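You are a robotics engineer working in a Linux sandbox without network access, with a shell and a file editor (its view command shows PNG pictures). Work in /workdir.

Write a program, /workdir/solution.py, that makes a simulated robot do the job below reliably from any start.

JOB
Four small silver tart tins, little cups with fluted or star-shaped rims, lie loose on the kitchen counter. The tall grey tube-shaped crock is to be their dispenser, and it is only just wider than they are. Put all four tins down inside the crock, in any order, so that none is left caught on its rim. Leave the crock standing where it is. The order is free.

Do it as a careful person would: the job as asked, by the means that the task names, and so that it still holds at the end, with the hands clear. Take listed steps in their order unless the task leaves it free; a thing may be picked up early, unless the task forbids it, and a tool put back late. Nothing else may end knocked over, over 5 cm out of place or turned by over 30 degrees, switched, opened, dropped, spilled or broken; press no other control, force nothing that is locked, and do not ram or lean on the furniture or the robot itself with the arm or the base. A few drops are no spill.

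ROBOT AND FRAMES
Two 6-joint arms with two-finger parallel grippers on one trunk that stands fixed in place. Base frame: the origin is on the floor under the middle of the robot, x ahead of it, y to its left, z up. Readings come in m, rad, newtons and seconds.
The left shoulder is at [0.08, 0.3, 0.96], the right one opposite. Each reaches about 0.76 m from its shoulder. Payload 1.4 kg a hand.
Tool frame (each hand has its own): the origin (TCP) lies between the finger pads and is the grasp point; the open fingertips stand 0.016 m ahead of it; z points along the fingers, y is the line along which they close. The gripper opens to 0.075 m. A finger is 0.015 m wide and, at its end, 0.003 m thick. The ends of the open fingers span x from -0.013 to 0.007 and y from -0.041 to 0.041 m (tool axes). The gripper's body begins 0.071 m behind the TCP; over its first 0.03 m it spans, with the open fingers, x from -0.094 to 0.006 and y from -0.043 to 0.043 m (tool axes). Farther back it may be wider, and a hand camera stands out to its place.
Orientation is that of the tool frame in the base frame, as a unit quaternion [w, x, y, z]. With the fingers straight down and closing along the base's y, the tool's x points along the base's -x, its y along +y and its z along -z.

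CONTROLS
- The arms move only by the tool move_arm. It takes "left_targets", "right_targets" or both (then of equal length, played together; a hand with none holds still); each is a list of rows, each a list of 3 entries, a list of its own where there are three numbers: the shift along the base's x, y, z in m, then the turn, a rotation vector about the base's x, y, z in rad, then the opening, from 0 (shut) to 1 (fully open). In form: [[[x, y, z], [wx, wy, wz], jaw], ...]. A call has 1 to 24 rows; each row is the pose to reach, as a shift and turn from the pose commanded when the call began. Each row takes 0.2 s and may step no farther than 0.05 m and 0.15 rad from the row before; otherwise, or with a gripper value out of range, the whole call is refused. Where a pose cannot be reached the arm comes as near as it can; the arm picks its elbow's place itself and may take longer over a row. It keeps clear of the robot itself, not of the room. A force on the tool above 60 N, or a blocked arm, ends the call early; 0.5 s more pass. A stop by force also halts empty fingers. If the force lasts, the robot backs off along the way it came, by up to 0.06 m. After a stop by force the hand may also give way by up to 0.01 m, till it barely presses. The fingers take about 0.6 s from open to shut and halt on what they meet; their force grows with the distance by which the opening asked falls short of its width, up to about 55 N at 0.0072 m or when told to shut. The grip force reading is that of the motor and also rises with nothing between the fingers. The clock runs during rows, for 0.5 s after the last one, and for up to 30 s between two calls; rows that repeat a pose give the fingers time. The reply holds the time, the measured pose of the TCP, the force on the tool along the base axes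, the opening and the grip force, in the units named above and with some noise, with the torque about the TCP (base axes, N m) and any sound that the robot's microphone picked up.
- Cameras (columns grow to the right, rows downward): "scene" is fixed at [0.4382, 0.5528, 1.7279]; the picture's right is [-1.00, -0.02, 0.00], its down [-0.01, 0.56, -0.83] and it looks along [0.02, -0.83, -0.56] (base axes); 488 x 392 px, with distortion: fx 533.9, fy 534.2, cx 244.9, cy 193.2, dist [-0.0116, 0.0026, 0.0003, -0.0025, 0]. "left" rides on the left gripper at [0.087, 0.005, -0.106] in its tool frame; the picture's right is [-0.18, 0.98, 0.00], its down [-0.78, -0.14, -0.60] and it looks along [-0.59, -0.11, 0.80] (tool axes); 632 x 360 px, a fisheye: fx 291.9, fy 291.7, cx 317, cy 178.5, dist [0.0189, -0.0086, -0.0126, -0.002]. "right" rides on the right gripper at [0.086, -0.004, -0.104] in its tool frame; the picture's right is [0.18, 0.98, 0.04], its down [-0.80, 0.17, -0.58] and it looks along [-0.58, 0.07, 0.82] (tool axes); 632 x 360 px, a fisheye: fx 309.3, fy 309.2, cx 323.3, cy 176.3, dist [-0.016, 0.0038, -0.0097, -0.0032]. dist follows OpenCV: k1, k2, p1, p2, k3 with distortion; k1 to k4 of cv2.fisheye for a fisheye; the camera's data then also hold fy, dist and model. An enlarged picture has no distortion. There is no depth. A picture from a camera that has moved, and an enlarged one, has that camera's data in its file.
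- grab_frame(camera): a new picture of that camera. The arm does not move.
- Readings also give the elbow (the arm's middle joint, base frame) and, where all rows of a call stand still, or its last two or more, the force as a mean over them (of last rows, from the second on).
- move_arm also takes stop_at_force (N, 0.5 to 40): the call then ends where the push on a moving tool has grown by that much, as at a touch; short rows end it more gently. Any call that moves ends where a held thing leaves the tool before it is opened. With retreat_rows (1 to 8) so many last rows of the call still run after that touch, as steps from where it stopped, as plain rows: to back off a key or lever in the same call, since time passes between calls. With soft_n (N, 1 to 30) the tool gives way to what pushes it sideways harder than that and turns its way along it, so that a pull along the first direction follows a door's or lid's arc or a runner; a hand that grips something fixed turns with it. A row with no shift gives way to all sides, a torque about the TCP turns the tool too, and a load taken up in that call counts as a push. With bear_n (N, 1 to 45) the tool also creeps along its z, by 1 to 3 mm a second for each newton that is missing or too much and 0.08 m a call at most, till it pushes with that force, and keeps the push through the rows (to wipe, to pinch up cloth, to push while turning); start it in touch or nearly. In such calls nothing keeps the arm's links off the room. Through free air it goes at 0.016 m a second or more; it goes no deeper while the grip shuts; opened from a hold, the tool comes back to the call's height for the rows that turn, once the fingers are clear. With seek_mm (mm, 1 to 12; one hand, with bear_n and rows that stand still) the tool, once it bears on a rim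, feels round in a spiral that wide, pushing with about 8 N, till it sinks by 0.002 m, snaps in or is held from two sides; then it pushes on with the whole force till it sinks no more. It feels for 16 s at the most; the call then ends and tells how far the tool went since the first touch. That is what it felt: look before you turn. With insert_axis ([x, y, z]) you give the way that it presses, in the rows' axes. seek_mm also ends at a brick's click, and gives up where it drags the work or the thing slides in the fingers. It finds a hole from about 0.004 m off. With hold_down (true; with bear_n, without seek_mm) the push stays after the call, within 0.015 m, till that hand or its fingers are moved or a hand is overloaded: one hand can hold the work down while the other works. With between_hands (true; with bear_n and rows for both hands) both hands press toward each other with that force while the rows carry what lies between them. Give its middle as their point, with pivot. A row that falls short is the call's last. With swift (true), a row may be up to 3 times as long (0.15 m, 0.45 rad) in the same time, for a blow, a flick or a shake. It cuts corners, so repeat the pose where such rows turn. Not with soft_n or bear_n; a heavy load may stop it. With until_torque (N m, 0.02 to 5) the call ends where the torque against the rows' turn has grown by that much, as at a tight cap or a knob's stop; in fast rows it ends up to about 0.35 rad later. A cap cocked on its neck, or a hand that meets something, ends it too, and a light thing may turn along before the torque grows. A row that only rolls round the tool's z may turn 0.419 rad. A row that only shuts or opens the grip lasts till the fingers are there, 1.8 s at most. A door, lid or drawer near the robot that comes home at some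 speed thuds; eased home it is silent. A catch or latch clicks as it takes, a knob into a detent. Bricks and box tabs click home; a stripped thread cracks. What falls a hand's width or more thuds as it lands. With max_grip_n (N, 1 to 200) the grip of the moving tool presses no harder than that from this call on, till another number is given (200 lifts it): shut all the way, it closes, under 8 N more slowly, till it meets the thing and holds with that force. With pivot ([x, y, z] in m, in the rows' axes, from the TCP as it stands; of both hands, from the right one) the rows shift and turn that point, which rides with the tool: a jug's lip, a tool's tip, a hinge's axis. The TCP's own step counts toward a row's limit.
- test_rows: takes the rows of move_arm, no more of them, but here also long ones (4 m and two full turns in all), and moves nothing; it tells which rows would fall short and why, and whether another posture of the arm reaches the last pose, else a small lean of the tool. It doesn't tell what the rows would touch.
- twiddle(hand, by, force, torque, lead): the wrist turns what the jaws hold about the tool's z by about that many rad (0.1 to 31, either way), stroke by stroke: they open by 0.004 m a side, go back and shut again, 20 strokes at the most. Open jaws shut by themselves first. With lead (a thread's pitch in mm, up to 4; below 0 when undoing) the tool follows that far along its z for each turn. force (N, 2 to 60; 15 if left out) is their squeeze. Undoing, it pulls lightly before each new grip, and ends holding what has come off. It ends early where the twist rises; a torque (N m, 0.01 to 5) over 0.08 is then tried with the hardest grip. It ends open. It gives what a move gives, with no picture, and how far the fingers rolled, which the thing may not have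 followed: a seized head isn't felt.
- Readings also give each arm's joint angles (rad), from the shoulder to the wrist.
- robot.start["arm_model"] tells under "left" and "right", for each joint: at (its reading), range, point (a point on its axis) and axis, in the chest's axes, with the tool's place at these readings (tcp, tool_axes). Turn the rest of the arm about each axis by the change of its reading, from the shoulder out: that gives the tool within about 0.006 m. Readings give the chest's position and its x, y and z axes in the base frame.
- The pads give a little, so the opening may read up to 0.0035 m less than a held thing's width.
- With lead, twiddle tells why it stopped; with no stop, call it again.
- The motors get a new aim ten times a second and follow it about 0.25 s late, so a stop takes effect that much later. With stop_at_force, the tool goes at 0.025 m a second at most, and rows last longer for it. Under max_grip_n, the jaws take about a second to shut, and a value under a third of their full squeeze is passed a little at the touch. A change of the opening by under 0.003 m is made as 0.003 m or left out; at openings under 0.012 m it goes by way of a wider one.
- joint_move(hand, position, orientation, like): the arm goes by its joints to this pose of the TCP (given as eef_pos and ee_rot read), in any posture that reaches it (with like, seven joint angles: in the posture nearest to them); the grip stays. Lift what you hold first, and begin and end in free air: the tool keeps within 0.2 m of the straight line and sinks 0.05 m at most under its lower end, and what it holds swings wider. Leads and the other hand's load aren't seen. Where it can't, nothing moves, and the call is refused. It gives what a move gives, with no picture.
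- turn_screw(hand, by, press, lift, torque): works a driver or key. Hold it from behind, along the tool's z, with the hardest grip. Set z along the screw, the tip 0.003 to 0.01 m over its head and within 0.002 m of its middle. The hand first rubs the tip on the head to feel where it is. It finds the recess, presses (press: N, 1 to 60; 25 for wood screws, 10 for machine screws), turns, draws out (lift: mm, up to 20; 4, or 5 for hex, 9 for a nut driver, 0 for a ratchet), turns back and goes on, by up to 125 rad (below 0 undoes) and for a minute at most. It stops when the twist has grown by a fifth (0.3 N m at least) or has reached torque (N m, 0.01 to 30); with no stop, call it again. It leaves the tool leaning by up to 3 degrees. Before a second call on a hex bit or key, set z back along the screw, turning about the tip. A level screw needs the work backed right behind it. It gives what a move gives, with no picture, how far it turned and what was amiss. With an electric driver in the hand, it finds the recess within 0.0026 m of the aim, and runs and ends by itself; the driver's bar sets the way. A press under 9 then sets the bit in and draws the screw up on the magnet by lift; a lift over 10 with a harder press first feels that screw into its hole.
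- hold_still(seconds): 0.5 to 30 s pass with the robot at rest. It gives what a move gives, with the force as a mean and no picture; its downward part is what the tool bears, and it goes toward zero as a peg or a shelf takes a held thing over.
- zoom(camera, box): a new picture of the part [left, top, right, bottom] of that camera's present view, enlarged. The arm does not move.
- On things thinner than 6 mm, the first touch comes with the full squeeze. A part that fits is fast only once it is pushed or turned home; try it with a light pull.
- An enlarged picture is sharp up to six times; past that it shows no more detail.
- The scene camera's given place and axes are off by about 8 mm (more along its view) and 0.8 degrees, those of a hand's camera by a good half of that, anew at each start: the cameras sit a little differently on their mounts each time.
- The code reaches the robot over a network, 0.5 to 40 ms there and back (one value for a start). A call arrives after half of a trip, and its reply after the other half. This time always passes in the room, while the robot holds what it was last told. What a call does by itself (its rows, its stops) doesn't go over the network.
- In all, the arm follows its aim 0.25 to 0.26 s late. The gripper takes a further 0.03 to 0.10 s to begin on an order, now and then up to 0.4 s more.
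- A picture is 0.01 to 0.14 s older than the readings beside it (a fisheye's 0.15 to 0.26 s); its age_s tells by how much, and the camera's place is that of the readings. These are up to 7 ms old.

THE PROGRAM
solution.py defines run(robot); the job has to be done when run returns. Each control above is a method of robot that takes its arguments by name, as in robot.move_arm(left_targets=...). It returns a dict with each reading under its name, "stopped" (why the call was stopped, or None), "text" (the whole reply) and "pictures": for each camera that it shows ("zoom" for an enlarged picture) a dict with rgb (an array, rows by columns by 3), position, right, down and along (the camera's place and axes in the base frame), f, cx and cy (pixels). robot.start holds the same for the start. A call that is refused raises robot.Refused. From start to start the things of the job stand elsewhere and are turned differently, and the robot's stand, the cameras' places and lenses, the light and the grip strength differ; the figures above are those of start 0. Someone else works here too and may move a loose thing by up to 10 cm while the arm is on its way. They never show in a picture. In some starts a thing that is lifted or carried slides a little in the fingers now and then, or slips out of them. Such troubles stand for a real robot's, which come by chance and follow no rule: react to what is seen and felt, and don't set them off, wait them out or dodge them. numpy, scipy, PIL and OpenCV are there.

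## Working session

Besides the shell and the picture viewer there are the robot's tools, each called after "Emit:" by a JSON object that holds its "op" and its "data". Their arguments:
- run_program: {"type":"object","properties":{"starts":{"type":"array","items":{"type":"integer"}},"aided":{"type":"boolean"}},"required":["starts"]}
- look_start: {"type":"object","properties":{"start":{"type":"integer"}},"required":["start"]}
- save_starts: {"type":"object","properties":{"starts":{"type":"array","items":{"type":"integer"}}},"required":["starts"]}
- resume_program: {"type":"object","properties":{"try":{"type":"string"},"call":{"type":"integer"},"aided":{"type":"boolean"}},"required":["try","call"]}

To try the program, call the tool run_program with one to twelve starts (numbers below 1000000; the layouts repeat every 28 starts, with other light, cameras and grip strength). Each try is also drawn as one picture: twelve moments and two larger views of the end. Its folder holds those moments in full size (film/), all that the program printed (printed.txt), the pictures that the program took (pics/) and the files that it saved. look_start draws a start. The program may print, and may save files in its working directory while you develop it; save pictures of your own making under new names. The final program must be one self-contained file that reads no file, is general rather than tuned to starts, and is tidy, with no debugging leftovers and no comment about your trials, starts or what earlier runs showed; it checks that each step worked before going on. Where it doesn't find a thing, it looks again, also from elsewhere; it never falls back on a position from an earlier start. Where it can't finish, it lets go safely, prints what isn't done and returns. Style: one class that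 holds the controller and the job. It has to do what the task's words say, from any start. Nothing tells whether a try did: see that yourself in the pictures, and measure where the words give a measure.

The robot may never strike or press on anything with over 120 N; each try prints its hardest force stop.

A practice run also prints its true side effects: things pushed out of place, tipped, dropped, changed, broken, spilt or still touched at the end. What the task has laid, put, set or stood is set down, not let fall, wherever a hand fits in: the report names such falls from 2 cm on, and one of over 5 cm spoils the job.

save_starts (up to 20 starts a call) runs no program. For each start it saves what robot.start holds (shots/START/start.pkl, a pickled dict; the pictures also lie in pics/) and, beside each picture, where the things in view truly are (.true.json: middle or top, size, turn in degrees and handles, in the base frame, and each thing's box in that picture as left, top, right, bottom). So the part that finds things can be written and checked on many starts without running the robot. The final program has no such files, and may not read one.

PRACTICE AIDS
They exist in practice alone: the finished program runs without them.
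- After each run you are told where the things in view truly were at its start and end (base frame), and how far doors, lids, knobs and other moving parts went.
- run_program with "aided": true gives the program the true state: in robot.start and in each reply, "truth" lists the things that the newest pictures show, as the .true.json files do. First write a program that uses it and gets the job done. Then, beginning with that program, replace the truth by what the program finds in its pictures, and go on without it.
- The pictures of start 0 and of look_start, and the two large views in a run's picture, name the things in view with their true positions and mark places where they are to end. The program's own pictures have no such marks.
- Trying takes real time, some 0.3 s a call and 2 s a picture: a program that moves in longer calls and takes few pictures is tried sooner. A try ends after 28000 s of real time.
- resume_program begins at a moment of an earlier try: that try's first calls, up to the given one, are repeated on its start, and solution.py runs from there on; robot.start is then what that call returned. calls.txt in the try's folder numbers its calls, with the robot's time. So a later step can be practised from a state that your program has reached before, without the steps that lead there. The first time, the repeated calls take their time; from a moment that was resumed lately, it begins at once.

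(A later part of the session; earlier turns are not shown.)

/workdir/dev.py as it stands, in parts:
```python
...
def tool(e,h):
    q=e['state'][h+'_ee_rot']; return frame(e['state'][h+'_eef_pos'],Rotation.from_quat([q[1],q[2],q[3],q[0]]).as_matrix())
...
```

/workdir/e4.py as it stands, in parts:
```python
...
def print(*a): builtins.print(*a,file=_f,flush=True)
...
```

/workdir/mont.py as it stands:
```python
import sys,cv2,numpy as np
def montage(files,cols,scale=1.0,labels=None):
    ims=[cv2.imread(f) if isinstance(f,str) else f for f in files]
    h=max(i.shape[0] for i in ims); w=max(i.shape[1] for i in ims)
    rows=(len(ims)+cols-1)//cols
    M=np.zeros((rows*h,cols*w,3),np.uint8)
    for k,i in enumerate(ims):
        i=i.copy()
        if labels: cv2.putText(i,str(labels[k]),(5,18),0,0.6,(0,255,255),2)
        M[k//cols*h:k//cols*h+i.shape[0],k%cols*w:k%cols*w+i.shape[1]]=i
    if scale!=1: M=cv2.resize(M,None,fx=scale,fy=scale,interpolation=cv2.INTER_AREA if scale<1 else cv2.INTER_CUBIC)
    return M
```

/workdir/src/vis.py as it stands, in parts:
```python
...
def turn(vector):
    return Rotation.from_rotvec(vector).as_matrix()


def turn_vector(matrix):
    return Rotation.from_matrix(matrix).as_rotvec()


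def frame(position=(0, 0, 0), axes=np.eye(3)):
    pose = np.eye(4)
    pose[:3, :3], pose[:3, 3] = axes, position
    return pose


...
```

Emit:
{"op": "run_program", "data": {"starts": [0,1,2,3,4,5,7,8,9,11,13,20], "aided": true}}

```text
start 0: the program ran to its end; ended at 36 s after 58 calls; force stops 0; side effects: none; picture: runs/007_start0/film.png
truly, at the start (base frame, m): tart tin middle [0.415, -0.522, 0.864], turned -24.0 degrees; utensil crock middle [0.563, -0.426, 0.923], turned 160.0 degrees; tart tin middle [0.492, -0.553, 0.864], turned -46.0 degrees; tart tin middle [0.647, -0.311, 0.864], turned -81.0 degrees; tart tin middle [0.477, -0.345, 0.864], turned 145.0 degrees; drinking water tap middle [0.469, -0.852, 0.906], turned to -0.0 degrees (shut 0.0, open 50.0); faucet spout middle [0.376, -0.954, 0.922], turned to 0.0 degrees (shut 0.0, open 92.0); hot tap middle [0.446, -0.948, 0.901], turned to 0.0 degrees (shut 0.0, open 70.0)
truly, at the end (base frame, m): tart tin middle [0.552, -0.446, 0.871], turned 1.0 degrees; utensil crock middle [0.563, -0.426, 0.923], turned 160.0 degrees; tart tin middle [0.492, -0.553, 0.864], turned -46.0 degrees; tart tin middle [0.647, -0.311, 0.864], turned -81.0 degrees; tart tin middle [0.477, -0.345, 0.864], turned 145.0 degrees; drinking water tap middle [0.469, -0.852, 0.906], turned to -0.0 degrees (shut 0.0, open 50.0)
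truly, parts that move: drinking water tap turns from 0 (shut) to 50 (open) degrees: -0 at the start, -0 to -0 on the way, -0 at the end; faucet spout turns from 0 (shut) to 92 (open) degrees: 0 at the start, 0 to 0 on the way, 0 at the end; hot tap turns from 0 (shut) to 70 (open) degrees: 0 at the start, 0 to 0 on the way, 0 at the end; candle drawer slides from 0 (shut) to 339 (open) mm: 0 at the start, 0 to 0 on the way, 0 at the end; paper towel roll turns from 0 (shut) to 360 (open) degrees: -0 at the start, -0 to -0 on the way, -0 at the end

start 1: the program ran to its end; ended at 58 s after 90 calls; force stops 0; side effects: none; picture: runs/007_start1/film.png
truly, at the start (base frame, m): tart tin middle [0.527, -0.212, 0.888], turned 25.0 degrees; utensil crock middle [0.548, -0.066, 0.95], turned 2.0 degrees; tart tin middle [0.636, -0.227, 0.888], turned 102.0 degrees; tart tin middle [0.482, 0.074, 0.888], turned -137.0 degrees; tart tin middle [0.415, -0.049, 0.888], turned -75.0 degrees; candle drawer middle [0.564, 0.001, 0.756], slid to 0.0 (shut 0.0, open 0.348)
truly, at the end (base frame, m): tart tin middle [0.527, -0.212, 0.888], turned 25.0 degrees; utensil crock middle [0.548, -0.066, 0.95], turned 2.0 degrees; tart tin middle [0.636, -0.227, 0.888], turned 102.0 degrees; tart tin middle [0.55, -0.043, 0.896], turned -76.0 degrees; tart tin middle [0.55, -0.042, 0.905], turned -86.0 degrees
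truly, parts that move: candle drawer slides from 0 (shut) to 348 (open) mm: 0 at the start, 0 to 0 on the way, 0 at the end; paper towel roll turns from 0 (shut) to 360 (open) degrees: 0 at the start, 0 to 0 on the way, 0 at the end; drinking water tap turns from 0 (shut) to 50 (open) degrees: -0 at the start, -0 to -0 on the way, -0 at the end

start 2: the program ran to its end; ended at 66 s after 90 calls; force stops 0; side effects: none; picture: runs/007_start2/film.png
truly, at the start (base frame, m): tart tin middle [0.557, -0.084, 0.854], turned -7.0 degrees; utensil crock middle [0.606, 0.038, 0.91], turned -92.0 degrees; tart tin middle [0.601, -0.183, 0.854], turned -19.0 degrees; tart tin middle [0.44, 0.166, 0.854], turned 118.0 degrees; tart tin middle [0.412, -0.03, 0.854], turned 99.0 degrees; candle drawer middle [0.559, 0.019, 0.729], slid to 0.0 (shut 0.0, open 0.333); drinking water tap middle [0.793, -0.397, 0.896], turned to -0.0 degrees (shut 0.0, open 50.0); faucet spout middle [0.781, -0.533, 0.912], turned to 0.0 degrees (shut 0.0, open 92.0)
truly, at the end (base frame, m): tart tin middle [0.557, -0.084, 0.854], turned -7.0 degrees; utensil crock middle [0.607, 0.038, 0.91], turned -91.0 degrees; tart tin middle [0.601, -0.183, 0.854], turned -19.0 degrees; tart tin middle [0.626, 0.038, 0.861], turned 155.0 degrees; tart tin middle [0.621, 0.036, 0.873], turned 65.0 degrees
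truly, parts that move: candle drawer slides from 0 (shut) to 333 (open) mm: 0 at the start, 0 to 0 on the way, 0 at the end; drinking water tap turns from 0 (shut) to 50 (open) degrees: -0 at the start, -0 to -0 on the way, -0 at the end; faucet spout turns from 0 (shut) to 92 (open) degrees: 0 at the start, 0 to 0 on the way, 0 at the end

start 3: the program ran to its end; ended at 57 s after 76 calls; force stops 0; side effects: none; picture: runs/007_start3/film.png
truly, at the start (base frame, m): tart tin middle [0.444, -0.162, 0.905], turned -33.0 degrees; utensil crock middle [0.59, 0.037, 0.968], turned 99.0 degrees; tart tin middle [0.579, -0.17, 0.905], turned 169.0 degrees; tart tin middle [0.46, 0.162, 0.905], turned 96.0 degrees; tart tin middle [0.431, 0.04, 0.905], turned -169.0 degrees; candle drawer middle [0.567, 0.0, 0.773], slid to 0.0 (shut 0.0, open 0.351)
truly, at the end (base frame, m): tart tin middle [0.567, 0.032, 0.913], turned 10.0 degrees; utensil crock middle [0.589, 0.036, 0.968], turned 99.0 degrees; tart tin middle [0.579, -0.17, 0.905], turned 169.0 degrees; tart tin middle [0.515, 0.126, 0.905], turned 96.0 degrees; tart tin middle [0.431, 0.04, 0.905], turned -169.0 degrees
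truly, parts that move: candle drawer slides from 0 (shut) to 351 (open) mm: 0 at the start, 0 to 0 on the way, 0 at the end; faucet spout turns from 0 (shut) to 92 (open) degrees: 0 at the start, 0 to 0 on the way, 0 at the end; drinking water tap turns from 0 (shut) to 50 (open) degrees: -0 at the start, -0 to -0 on the way, -0 at the end; paper towel roll turns from 0 (shut) to 360 (open) degrees: -0 at the start, -0 to -0 on the way, -0 at the end

start 4: the program ran to its end; ended at 67 s after 90 calls; force stops 0; side effects: none; picture: runs/007_start4/film.png
truly, at the start (base frame, m): tart tin middle [0.536, -0.094, 0.846], turned 35.0 degrees; utensil crock middle [0.656, 0.088, 0.902], turned -161.0 degrees; tart tin middle [0.68, -0.069, 0.846], turned 138.0 degrees; tart tin middle [0.545, 0.264, 0.846], turned -144.0 degrees; tart tin middle [0.513, 0.033, 0.846], turned 51.0 degrees; candle drawer middle [0.585, 0.094, 0.72], slid to 0.0 (shut 0.0, open 0.335)
truly, at the end (base frame, m): tart tin middle [0.663, 0.064, 0.862], turned 63.0 degrees; utensil crock middle [0.655, 0.088, 0.902], turned -161.0 degrees; tart tin middle [0.68, -0.069, 0.846], turned 138.0 degrees; tart tin middle [0.663, 0.064, 0.853], turned -152.0 degrees; tart tin middle [0.513, 0.033, 0.846], turned 51.0 degrees
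truly, parts that move: candle drawer slides from 0 (shut) to 335 (open) mm: 0 at the start, 0 to 0 on the way, 0 at the end; paper towel roll turns from 0 (shut) to 360 (open) degrees: 0 at the start, 0 to 0 on the way, 0 at the end; drinking water tap turns from 0 (shut) to 50 (open) degrees: -0 at the start, -0 to -0 on the way, -0 at the end

start 5: the program ran to its end; ended at 63 s after 76 calls; force stops 0; side effects: none; picture: runs/007_start5/film.png
truly, at the start (base frame, m): tart tin middle [0.568, -0.171, 0.885], turned 173.0 degrees; utensil crock middle [0.657, -0.016, 0.944], turned -113.0 degrees; tart tin middle [0.687, -0.135, 0.885], turned -140.0 degrees; tart tin middle [0.543, 0.157, 0.885], turned -13.0 degrees; tart tin middle [0.454, -0.051, 0.885], turned 35.0 degrees; candle drawer middle [0.586, 0.007, 0.756], slid to 0.0 (shut 0.0, open 0.343)
truly, at the end (base frame, m): tart tin middle [0.568, -0.171, 0.885], turned 173.0 degrees; utensil crock middle [0.656, -0.016, 0.944], turned -113.0 degrees; tart tin middle [0.687, -0.135, 0.885], turned -140.0 degrees; tart tin middle [0.674, -0.024, 0.892], turned 21.0 degrees; tart tin middle [0.456, -0.104, 0.885], turned 36.0 degrees
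truly, parts that move: candle drawer slides from 0 (shut) to 343 (open) mm: 0 at the start, 0 to 0 on the way, 0 at the end

start 7: the program ran to its end; ended at 65 s after 90 calls; force stops 0; side effects: none; picture: runs/007_start7/film.png
truly, at the start (base frame, m): tart tin middle [0.444, -0.063, 0.844], turned 15.0 degrees; utensil crock middle [0.517, 0.047, 0.901], turned 72.0 degrees; tart tin middle [0.535, -0.177, 0.844], turned -65.0 degrees; tart tin middle [0.456, 0.187, 0.844], turned -102.0 degrees; tart tin middle [0.376, 0.026, 0.844], turned -111.0 degrees; candle drawer middle [0.515, 0.028, 0.719], slid to 0.0 (shut 0.0, open 0.331); slotted wooden block middle [0.676, 0.08, 0.929], turned -37.0 degrees; faucet spout middle [0.761, -0.511, 0.901], turned to 0.0 degrees (shut 0.0, open 92.0)
truly, at the end (base frame, m): tart tin middle [0.499, 0.05, 0.86], turned 15.0 degrees; utensil crock middle [0.517, 0.047, 0.901], turned 72.0 degrees; tart tin middle [0.535, -0.177, 0.844], turned -65.0 degrees; tart tin middle [0.499, 0.05, 0.851], turned -110.0 degrees; tart tin middle [0.376, 0.026, 0.844], turned -111.0 degrees
truly, parts that move: candle drawer slides from 0 (shut) to 331 (open) mm: 0 at the start, 0 to 0 on the way, 0 at the end; faucet spout turns from 0 (shut) to 92 (open) degrees: 0 at the start, 0 to 0 on the way, 0 at the end; drinking water tap turns from 0 (shut) to 50 (open) degrees: -0 at the start, -0 to -0 on the way, -0 at the end

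start 8: the program ran to its end; ended at 67 s after 90 calls; force stops 0; side effects: none; picture: runs/007_start8/film.png
truly, at the start (base frame, m): tart tin middle [0.555, -0.132, 0.887], turned 91.0 degrees; utensil crock middle [0.628, 0.083, 0.946], turned -144.0 degrees; tart tin middle [0.674, -0.159, 0.887], turned -173.0 degrees; tart tin middle [0.44, 0.205, 0.887], turned 53.0 degrees; tart tin middle [0.45, -0.058, 0.887], turned 164.0 degrees; candle drawer middle [0.59, 0.054, 0.755], slid to 0.0 (shut 0.0, open 0.351)
truly, at the end (base frame, m): tart tin middle [0.555, -0.132, 0.887], turned 91.0 degrees; utensil crock middle [0.626, 0.084, 0.946], turned -144.0 degrees; tart tin middle [0.674, -0.159, 0.887], turned -173.0 degrees; tart tin middle [0.641, 0.068, 0.904], turned 144.0 degrees
truly, parts that move: candle drawer slides from 0 (shut) to 351 (open) mm: 0 at the start, 0 to 0 on the way, 0 at the end

start 9: the program ran to its end; ended at 61 s after 76 calls; force stops 0; side effects: none; picture: runs/007_start9/film.png
truly, at the start (base frame, m): tart tin middle [0.554, -0.147, 0.853], turned -9.0 degrees; utensil crock middle [0.648, 0.003, 0.911], turned -106.0 degrees; tart tin middle [0.719, -0.122, 0.853], turned -105.0 degrees; tart tin middle [0.501, 0.093, 0.853], turned -49.0 degrees; tart tin middle [0.494, -0.068, 0.853], turned 6.0 degrees; candle drawer middle [0.624, 0.072, 0.727], slid to 0.0 (shut 0.0, open 0.336); slotted wooden block middle [0.778, 0.133, 0.943], turned 47.0 degrees
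truly, at the end (base frame, m): tart tin middle [0.554, -0.147, 0.853], turned -9.0 degrees; utensil crock middle [0.643, 0.005, 0.911], turned -107.0 degrees; tart tin middle [0.719, -0.122, 0.853], turned -105.0 degrees; tart tin middle [0.666, -0.004, 0.86], turned -155.0 degrees; tart tin middle [0.559, -0.051, 0.853], turned 6.0 degrees
truly, parts that move: candle drawer slides from 0 (shut) to 336 (open) mm: 0 at the start, 0 to 0 on the way, 0 at the end; paper towel roll turns from 0 (shut) to 360 (open) degrees: 0 at the start, 0 to 0 on the way, 0 at the end; drinking water tap turns from 0 (shut) to 50 (open) degrees: -0 at the start, -0 to -0 on the way, -0 at the end

start 11: the program ran to its end; ended at 66 s after 90 calls; force stops 0; side effects: none; picture: runs/007_start11/film.png
truly, at the start (base frame, m): tart tin middle [0.511, -0.096, 0.877], turned -61.0 degrees; utensil crock middle [0.645, -0.038, 0.936], turned 26.0 degrees; tart tin middle [0.604, -0.171, 0.877], turned 36.0 degrees; tart tin middle [0.473, 0.207, 0.877], turned 65.0 degrees; tart tin middle [0.428, 0.042, 0.877], turned 10.0 degrees; candle drawer middle [0.574, 0.042, 0.748], slid to 0.0 (shut 0.0, open 0.343); slotted wooden block middle [0.753, 0.124, 0.967], turned 20.0 degrees
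truly, at the end (base frame, m): tart tin middle [0.632, -0.022, 0.893], turned -57.0 degrees; utensil crock middle [0.644, -0.037, 0.936], turned 25.0 degrees; tart tin middle [0.604, -0.171, 0.877], turned 36.0 degrees; tart tin middle [0.632, -0.022, 0.884], turned 87.0 degrees; tart tin middle [0.428, 0.042, 0.877], turned 10.0 degrees
truly, parts that move: candle drawer slides from 0 (shut) to 343 (open) mm: 0 at the start, 0 to 0 on the way, 0 at the end; paper towel roll turns from 0 (shut) to 360 (open) degrees: 0 at the start, 0 to 0 on the way, 0 at the end; drinking water tap turns from 0 (shut) to 50 (open) degrees: -0 at the start, -0 to -0 on the way, -0 at the end

start 13: the program ran to its end; ended at 67 s after 85 calls; force stops 0; side effects: none; picture: runs/007_start13/film.png
truly, at the start (base frame, m): tart tin middle [0.512, -0.213, 0.881], turned 135.0 degrees; utensil crock middle [0.65, 0.024, 0.942], turned -83.0 degrees; tart tin middle [0.63, -0.176, 0.881], turned -84.0 degrees; tart tin middle [0.489, 0.116, 0.881], turned -53.0 degrees; tart tin middle [0.484, -0.053, 0.881], turned 131.0 degrees; candle drawer middle [0.623, -0.058, 0.75], slid to 0.0 (shut 0.0, open 0.347)
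truly, at the end (base frame, m): tart tin middle [0.492, -0.222, 0.881], turned 126.0 degrees; utensil crock middle [0.651, 0.024, 0.942], turned -83.0 degrees; tart tin middle [0.63, -0.176, 0.881], turned -84.0 degrees; tart tin middle [0.673, 0.029, 0.888], turned -53.0 degrees; tart tin middle [0.484, -0.053, 0.881], turned 131.0 degrees
truly, parts that move: candle drawer slides from 0 (shut) to 347 (open) mm: 0 at the start, 0 to 0 on the way, 0 at the end

start 20: the program ran to its end; ended at 35 s after 58 calls; force stops 0; side effects: none; picture: runs/007_start20/film.png
truly, at the start (base frame, m): tart tin middle [0.715, -0.064, 0.877], turned -50.0 degrees; utensil crock middle [0.672, 0.111, 0.934], turned -24.0 degrees; tart tin middle [0.781, 0.01, 0.877], turned -53.0 degrees; tart tin middle [0.484, 0.136, 0.877], turned 51.0 degrees; tart tin middle [0.615, -0.091, 0.877], turned 151.0 degrees; candle drawer middle [0.587, 0.08, 0.75], slid to 0.0 (shut 0.0, open 0.34); slotted wooden block middle [0.727, 0.28, 0.961], turned 27.0 degrees
truly, at the end (base frame, m): tart tin middle [0.715, -0.064, 0.877], turned -50.0 degrees; utensil crock middle [0.672, 0.111, 0.934], turned -24.0 degrees; tart tin middle [0.781, 0.01, 0.877], turned -53.0 degrees; tart tin middle [0.681, 0.132, 0.884], turned 22.0 degrees; tart tin middle [0.615, -0.091, 0.877], turned 151.0 degrees
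truly, parts that move: candle drawer slides from 0 (shut) to 340 (open) mm: 0 at the start, 0 to 0 on the way, 0 at the end; paper towel roll turns from 0 (shut) to 360 (open) degrees: 0 at the start, 0 to 0 on the way, 0 at the end
```

```bash
cd /workdir; grep -E "^(LOST|STOP)" runs/007_*/out.txt | cut -c1-220; grep -B3 -A2 -E "^(STOP)" runs/007_start13/out.txt | cut -c1-170; cat > t2.py <<'E'
from dev import *
from scipy.optimize import least_squares
def fk(m,q,chest):
    T=frame(np.array(m['tcp']),Rotation.from_matrix(np.array(m['tool_axes']).T).as_matrix())
    for j in range(6,-1,-1):
        R=turn(np.array(m['axis'][j])*(q[j]-m['at'][j])); p=np.array(m['point'][j]); T=frame(p-R@p,R)@T
    T[:3,3]+=chest; return T
J=[0,1,3,4,5,6]
allrows=[]
for f in sorted(glob.glob('runs/007_*/calls.pkl')):
    st,calls=pickle.load(open(f,'rb'))
    for h in('left','right'):
        m=st['arm_model'][h]; cmd=tool({'state':st},h); qp=np.array(st[h+'_joint angles']); rows=[]
        for kw,o in calls:
            if h+'_targets' not in kw: continue
            if o['stopped']: break
            r=kw[h+'_targets'][-1]; cmd=frame(cmd[:3,3]+r[0],turn(r[1])@cmd[:3,:3])
            q=np.array(o[h+'_joint angles'])
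            def res(x):
                qq=q.copy(); qq[J]=x; T=fk(m,qq,[0,0,0.96]); return np.r_[T[:3,3]-cmd[:3,3],0.2*turn_vector(T[:3,:3]@cmd[:3,:3].T)]
            x=least_squares(res,q[J]).x
            rows.append(np.r_[x-q[J],(q-qp)[J],q[J],np.linalg.norm(fk(m,q,[0,0,0.96])[:3,3]-o[h+'_eef_pos'])]); qp=q
        allrows.append(np.array(rows))
A=np.vstack(allrows); print('fk err',A[:,18].mean(),A[:,18].max())
im=np.full((600,1800,3),255,np.uint8)
for j in range(6):
    x0=j%3*600+300; y0=j//3*300+150
    cv2.line(im,(x0-280,y0),(x0+280,y0),(0,0,0)); cv2.line(im,(x0,y0-140),(x0,y0+140),(0,0,0))
    for k in range(-4,5): cv2.line(im,(x0-5,y0+30*k),(x0+5,y0+30*k),(0,0,0))
    for k,a in enumerate(allrows):
        col=tuple(int(c) for c in np.random.RandomState(k).randint(0,220,3))
        for r in a: cv2.circle(im,(int(x0+40*np.arcsinh(r[6+j]/0.002)),int(y0-r[j]*3000)),2,col,-1)
cv2.imwrite('v/z.png',im)
E
python3 t2.py
```

```text
runs/007_start13/out.txt:STOP stopped in row 2 (right hand): the held thing left the tool; the commanded pose is now the measured one
runs/007_start13/out.txt:LOST {'name': 'tart tin', 'centre': [0.673, 0.029, 0.888], 'size': [0.068, 0.068, 0.02], 'yaw': -53.0, 'tilt': 0, 'foot_top_z': [0.878, 0.899]}
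t=49.3 right d=[  6.9   1.9 -12.5] at [ 0.4811 -0.2213  0.8915] err mm [0.8 1.  0.5] deg [ 0.2 -0.3  0. ] F [-0.3, -0.4, 2.2] open 0.0221 g 0.1 
t=50.1 right d=[-0.8 -1.  -0.5] at [ 0.4795 -0.2221  0.8874] err mm [-0.8  0.2 -3.6] deg [-0.1  0.3  0. ] F [0.4, -0.8, 0.2] open 0.0221 g 0.0 
t=52.4 right d=[0. 0. 0.] at [ 0.48   -0.222   0.8879] err mm [0.5 0.1 0.5] deg [-0.1 -0.2 -0.1] F [-0.7, -1.0, -0.3] open 0.0042 g 20.4 
STOP stopped in row 2 (right hand): the held thing left the tool; the commanded pose is now the measured one
t=54.1 right d=[ 0.  0. 50.] at [ 0.4788 -0.2228  0.9283] err mm [-1.2 -0.8 -9.6] deg [-0.3  1.   0. ] F [0.3, -0.5, -0.6] open 0.0 g 44.7 ['stopped in row 2 (right hand)
HELD right tilt 26.0 open 0.0042 off [ 2.8  8.1 48.4] tintilt 0
fk err 0.00045318051636869625 0.0012315143282830793
```

View /workdir/v/z.png

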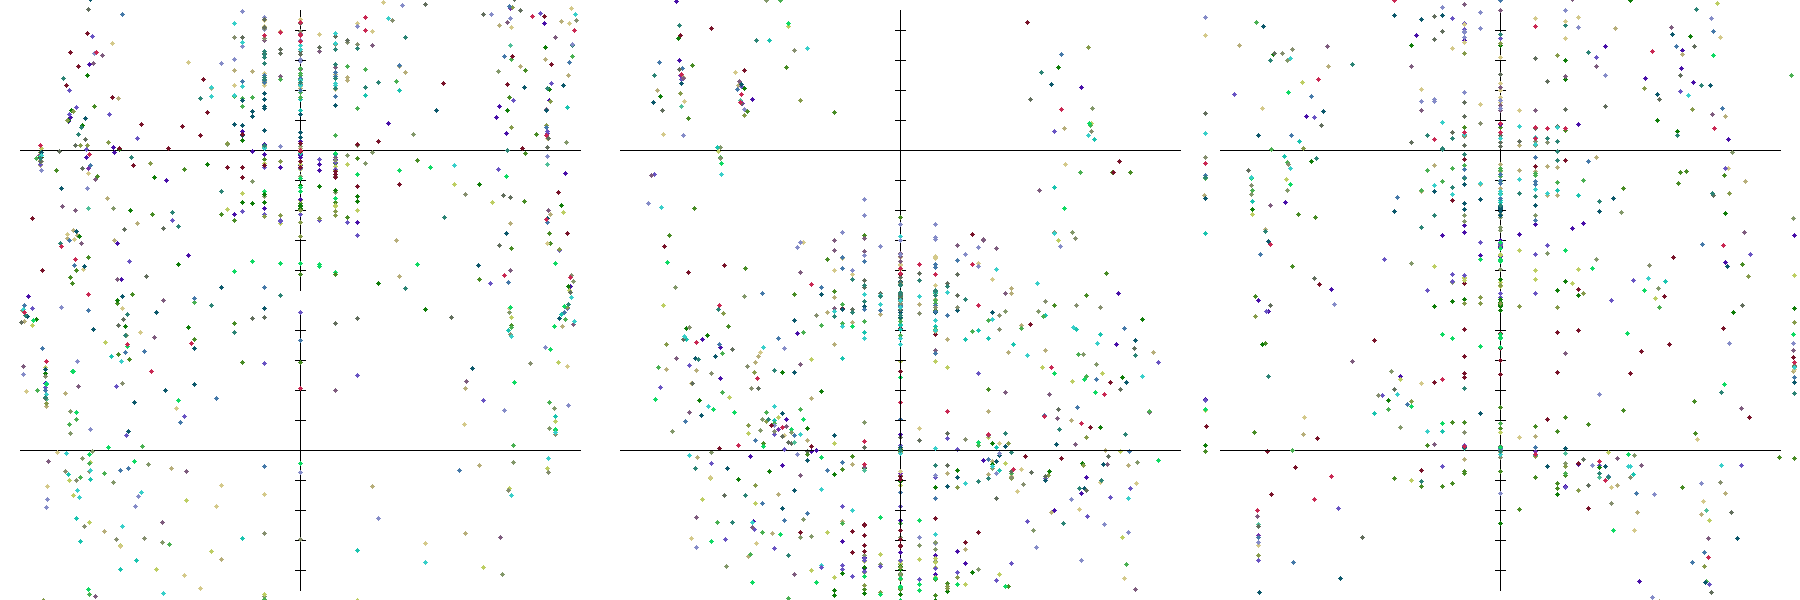

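```bash
cd /workdir; cat > t3.py <<'E'
from dev import *
from scipy.optimize import least_squares
exec(open('t2.py').read().split('allrows=[]')[0])
np.set_printoptions(linewidth=200,suppress=True)
st,calls=pickle.load(open('runs/007_start4/calls.pkl','rb'))
h='right'
m=st['arm_model'][h]; cmd=tool({'state':st},h); prev=st
for kw,o in calls:
    if h+'_targets' in kw:
        r=kw[h+'_targets'][-1]; cmd=frame(cmd[:3,3]+r[0],turn(r[1])@cmd[:3,:3])
        qp=np.array(prev[h+'_joint angles']); P=fk(m,qp,[0,0,0.96]); want=frame(P[:3,3]+r[0],turn(r[1])@P[:3,:3])
        q=np.array(o[h+'_joint angles']); T=tool({'state':o},h)
        def res(x):
            qq=q.copy(); qq[J]=x; T=fk(m,qq,[0,0,0.96]); return np.r_[T[:3,3]-want[:3,3],0.2*turn_vector(T[:3,:3]@want[:3,:3].T)]
        x=least_squares(res,q[J]).x
        I=lambda a:' '.join('%4d'%v for v in np.round(np.array(a)*1000))
        print('%2d'%len(kw[h+'_targets']),'d',I(r[0]),'|cmd-meas',I(cmd[:3,3]-T[:3,3]),'|dq',I((x-qp[J])[:4]),'|lag',I((x-q[J])[:4]))
    prev=o
E
python3 t3.py
```

```text
 4 d  -10    0  150 |cmd-meas    1    0   26 |dq    0  -34 -554  588 |lag    1   15 -134  100
 6 d  -66 -200   31 |cmd-meas   -3    0   26 |dq -657 -238  171 -207 |lag   -9  -11   16   -6
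 6 d -195  -59   -1 |cmd-meas  -33   -7   20 |dq -662   -1   18  246 |lag -105   54  -27   51
 7 d  204  124    0 |cmd-meas  -35  -12   21 |dq  801   50  -60 -176 |lag  -16   -5    2   -5
19 d   93  288  -19 |cmd-meas  -32   -5   19 |dq  879   13  173 -387 |lag   10   26  -26    4
 2 d   11   12  -73 |cmd-meas  -35   -7   13 |dq   11   73  199 -267 |lag   -2    0   18   -9
 2 d   23   12  -64 |cmd-meas  -35   -8   14 |dq   -2  163   38 -192 |lag    2   -4    5   -2
 1 d   11    5  -26 |cmd-meas  -32   -8   19 |dq    0   81   -7  -76 |lag   -4  -12    5  -15
 1 d    9    3   -8 |cmd-meas  -32   -9   18 |dq   -2   34   -8  -47 |lag    0    4   -5    9
 1 d    0   -1   -2 |cmd-meas  -33  -11   16 |dq   -1    5   -4    9 |lag   -1    4   -2    9
 4 d    0    0    0 |cmd-meas  -35  -11   15 |dq    0    0    0    0 |lag    0   -2    7    2
 2 d    0    0   50 |cmd-meas  -32   -9   31 |dq    0  -70 -105  175 |lag    0  -23  -19    9
 4 d  -26  -14  130 |cmd-meas  -35  -10   29 |dq    0 -174 -276  450 |lag    2  -13   26  -11
 5 d  111  146   13 |cmd-meas  -32   -6   21 |dq  121  325 -249 -562 |lag    2   23  -14    0
 2 d   45   29  -38 |cmd-meas  -34   -9   13 |dq   -4  308 -393   95 |lag   -4   -6   31   -4
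 1 d   -1   -4  -20 |cmd-meas  -33  -11   20 |dq   -6  -21  106  -67 |lag   -6  -21   23  -18
 1 d    0   -2    7 |cmd-meas  -33  -13   29 |dq   -5  -20   19  -14 |lag    0  -15   -2    7
 1 d    2   -5   -9 |cmd-meas  -33  -14   29 |dq   -8  -19   79  -70 |lag   -1    3   -7    8
 1 d    0    0   -1 |cmd-meas  -33  -14   28 |dq    1    4   -7    8 |lag    1    4   -7    6
 3 d    0    0    0 |cmd-meas  -35  -15   24 |dq    0    0    0    0 |lag    0    0    4   13
 2 d  -33  -23   39 |cmd-meas  -36  -14   20 |dq   -1 -223  236  -13 |lag    3   -3   21  -20
20 d -246 -448   14 |cmd-meas  -30   -8   20 |dq -983 -527  293  915 |lag   22   14  -16    5
 8 d -230 -129    0 |cmd-meas  -61  -30   21 |dq -899   22  -11  254 |lag -120   70  -79   41
```

```bash
cd /workdir; for s in 0 4 8; do head -6 runs/007_start$s/out.txt | cut -c1-330 | sed -e 's/F \[[^]]*\] open [0-9.]* g [0-9.]*//'; done
python3 - <<'E'
import re
s=open('t2.py').read()
s=s.replace("            rows.append(","            if 'short' in o['text'] or 'limit' in o['text'] or np.linalg.norm(cmd[:3,3]-o[h+'_eef_pos'])>0.028 or o[h+'_eef_pos'][0]<0.2: cmd=tool({'state':o},h); qp=q; allrows.append(np.array(rows).reshape(-1,19)); rows=[]; continue\n            rows.append(")
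s=s.replace("allrows.append(np.array(rows))\n","allrows.append(np.array(rows).reshape(-1,19))\n").replace("A=np.vstack","allrows=[a for a in allrows if len(a)>10]\nfor a in allrows: a[:,:6]-=np.median(a[:,:6],0)\nA=np.vstack")
open('t2b.py','w').write(s)
E
python3 t2b.py
```

```text
t=1.4 left d=[-10.   0. 150.] at [0.3888 0.2999 1.0098] err mm [  1.1  -0.1 -25.6] deg [0.  0.5 0.1]  
t=2.7 right d=[-10.   0. 150.] at [ 0.1796 -0.6255  1.0131] err mm [  1.6   2.  -18.7] deg [ 0.5  0.3 -0.2]  
t=4.5 left d=[-66.6 200.8  29.7] at [0.3189 0.4995 1.0395] err mm [-3.1 -1.2 -0.5] deg [ 0.   0.7 -0.1]  
t=6.2 left d=[-188.9   60.5    0.5] at [0.1545 0.5529 1.0439] err mm [24.5 -7.1  3.9] deg [ 3.4 -1.8 -4. ]  
t=8.8 right d=[-19.8  11.1  26.9] at [ 0.1611 -0.616   1.041 ] err mm [ 1.2 -1.5  1. ] deg [0.  0.6 0.3]  
t=10.0 right d=[-31.1  56.   -1. ] at [ 0.1354 -0.5714  1.0389] err mm [  5.4 -11.4  -1.1] deg [-3.  -0.6  0.5]  
t=1.3 left d=[-10.   0. 150.] at [0.386  0.3017 1.0088] err mm [ -0.3   1.2 -27.4] deg [-0.1  0.7  0.2]  
t=2.6 right d=[-10.   0. 150.] at [ 0.3872 -0.3006  1.009 ] err mm [ -0.5  -0.6 -26.4] deg [-0.1  1.1 -0.1]  
t=4.4 left d=[-64.6 199.8  31.2] at [0.3223 0.5008 1.0389] err mm [ 0.9 -0.6 -1.1] deg [ 0.2  0.1 -0.2]  
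t=6.1 left d=[-192.3   59.2    1.1] at [0.1501 0.5533 1.042 ] err mm [20.1 -6.7  2. ] deg [ 2.7 -1.7 -3.8]  
t=7.8 right d=[ -65.5 -200.4   31. ] at [ 0.325  -0.5009  1.0408] err mm [3.2 0.  0.8] deg [-0.3  0.2  0.2]  
t=9.5 right d=[-195.   -59.1   -0.8] at [ 0.1602 -0.553   1.046 ] err mm [30.2  7.   6. ] deg [-3.8 -2.1  5.6]  
t=1.3 left d=[-10.   0. 150.] at [0.2959 0.2996 1.0313] err mm [ 0.1 -0.2 -2.9] deg [ 0.1  0.3 -0.1]  
t=2.7 right d=[-10.   0. 150.] at [ 0.2967 -0.3004  1.0304] err mm [ 0.1 -0.4 -3.7] deg [-0.1  0.6 -0.1]  
t=4.5 left d=[ 26.1 200.9   8.7] at [0.3193 0.4989 1.0425] err mm [-2.8 -1.6  2.5] deg [ 0.1 -0.  -0.5]  
t=6.3 left d=[-189.3   61.1   -2.5] at [0.1544 0.5544 1.0391] err mm [24.4 -5.6 -0.9] deg [ 2.3 -1.4 -3.8]  
t=8.1 right d=[  25.1 -200.7    9.5] at [ 0.3192 -0.499   1.0438] err mm [-2.7  1.7  3.8] deg [-0.3 -0.   0.5]  
t=9.8 right d=[-189.2  -61.    -3.8] at [ 0.1542 -0.5532  1.0383] err mm [24.2  6.8 -1.7] deg [-1.9 -1.1  3.9]  
fk err 0.000469225468842309 0.0012315143282830793
```

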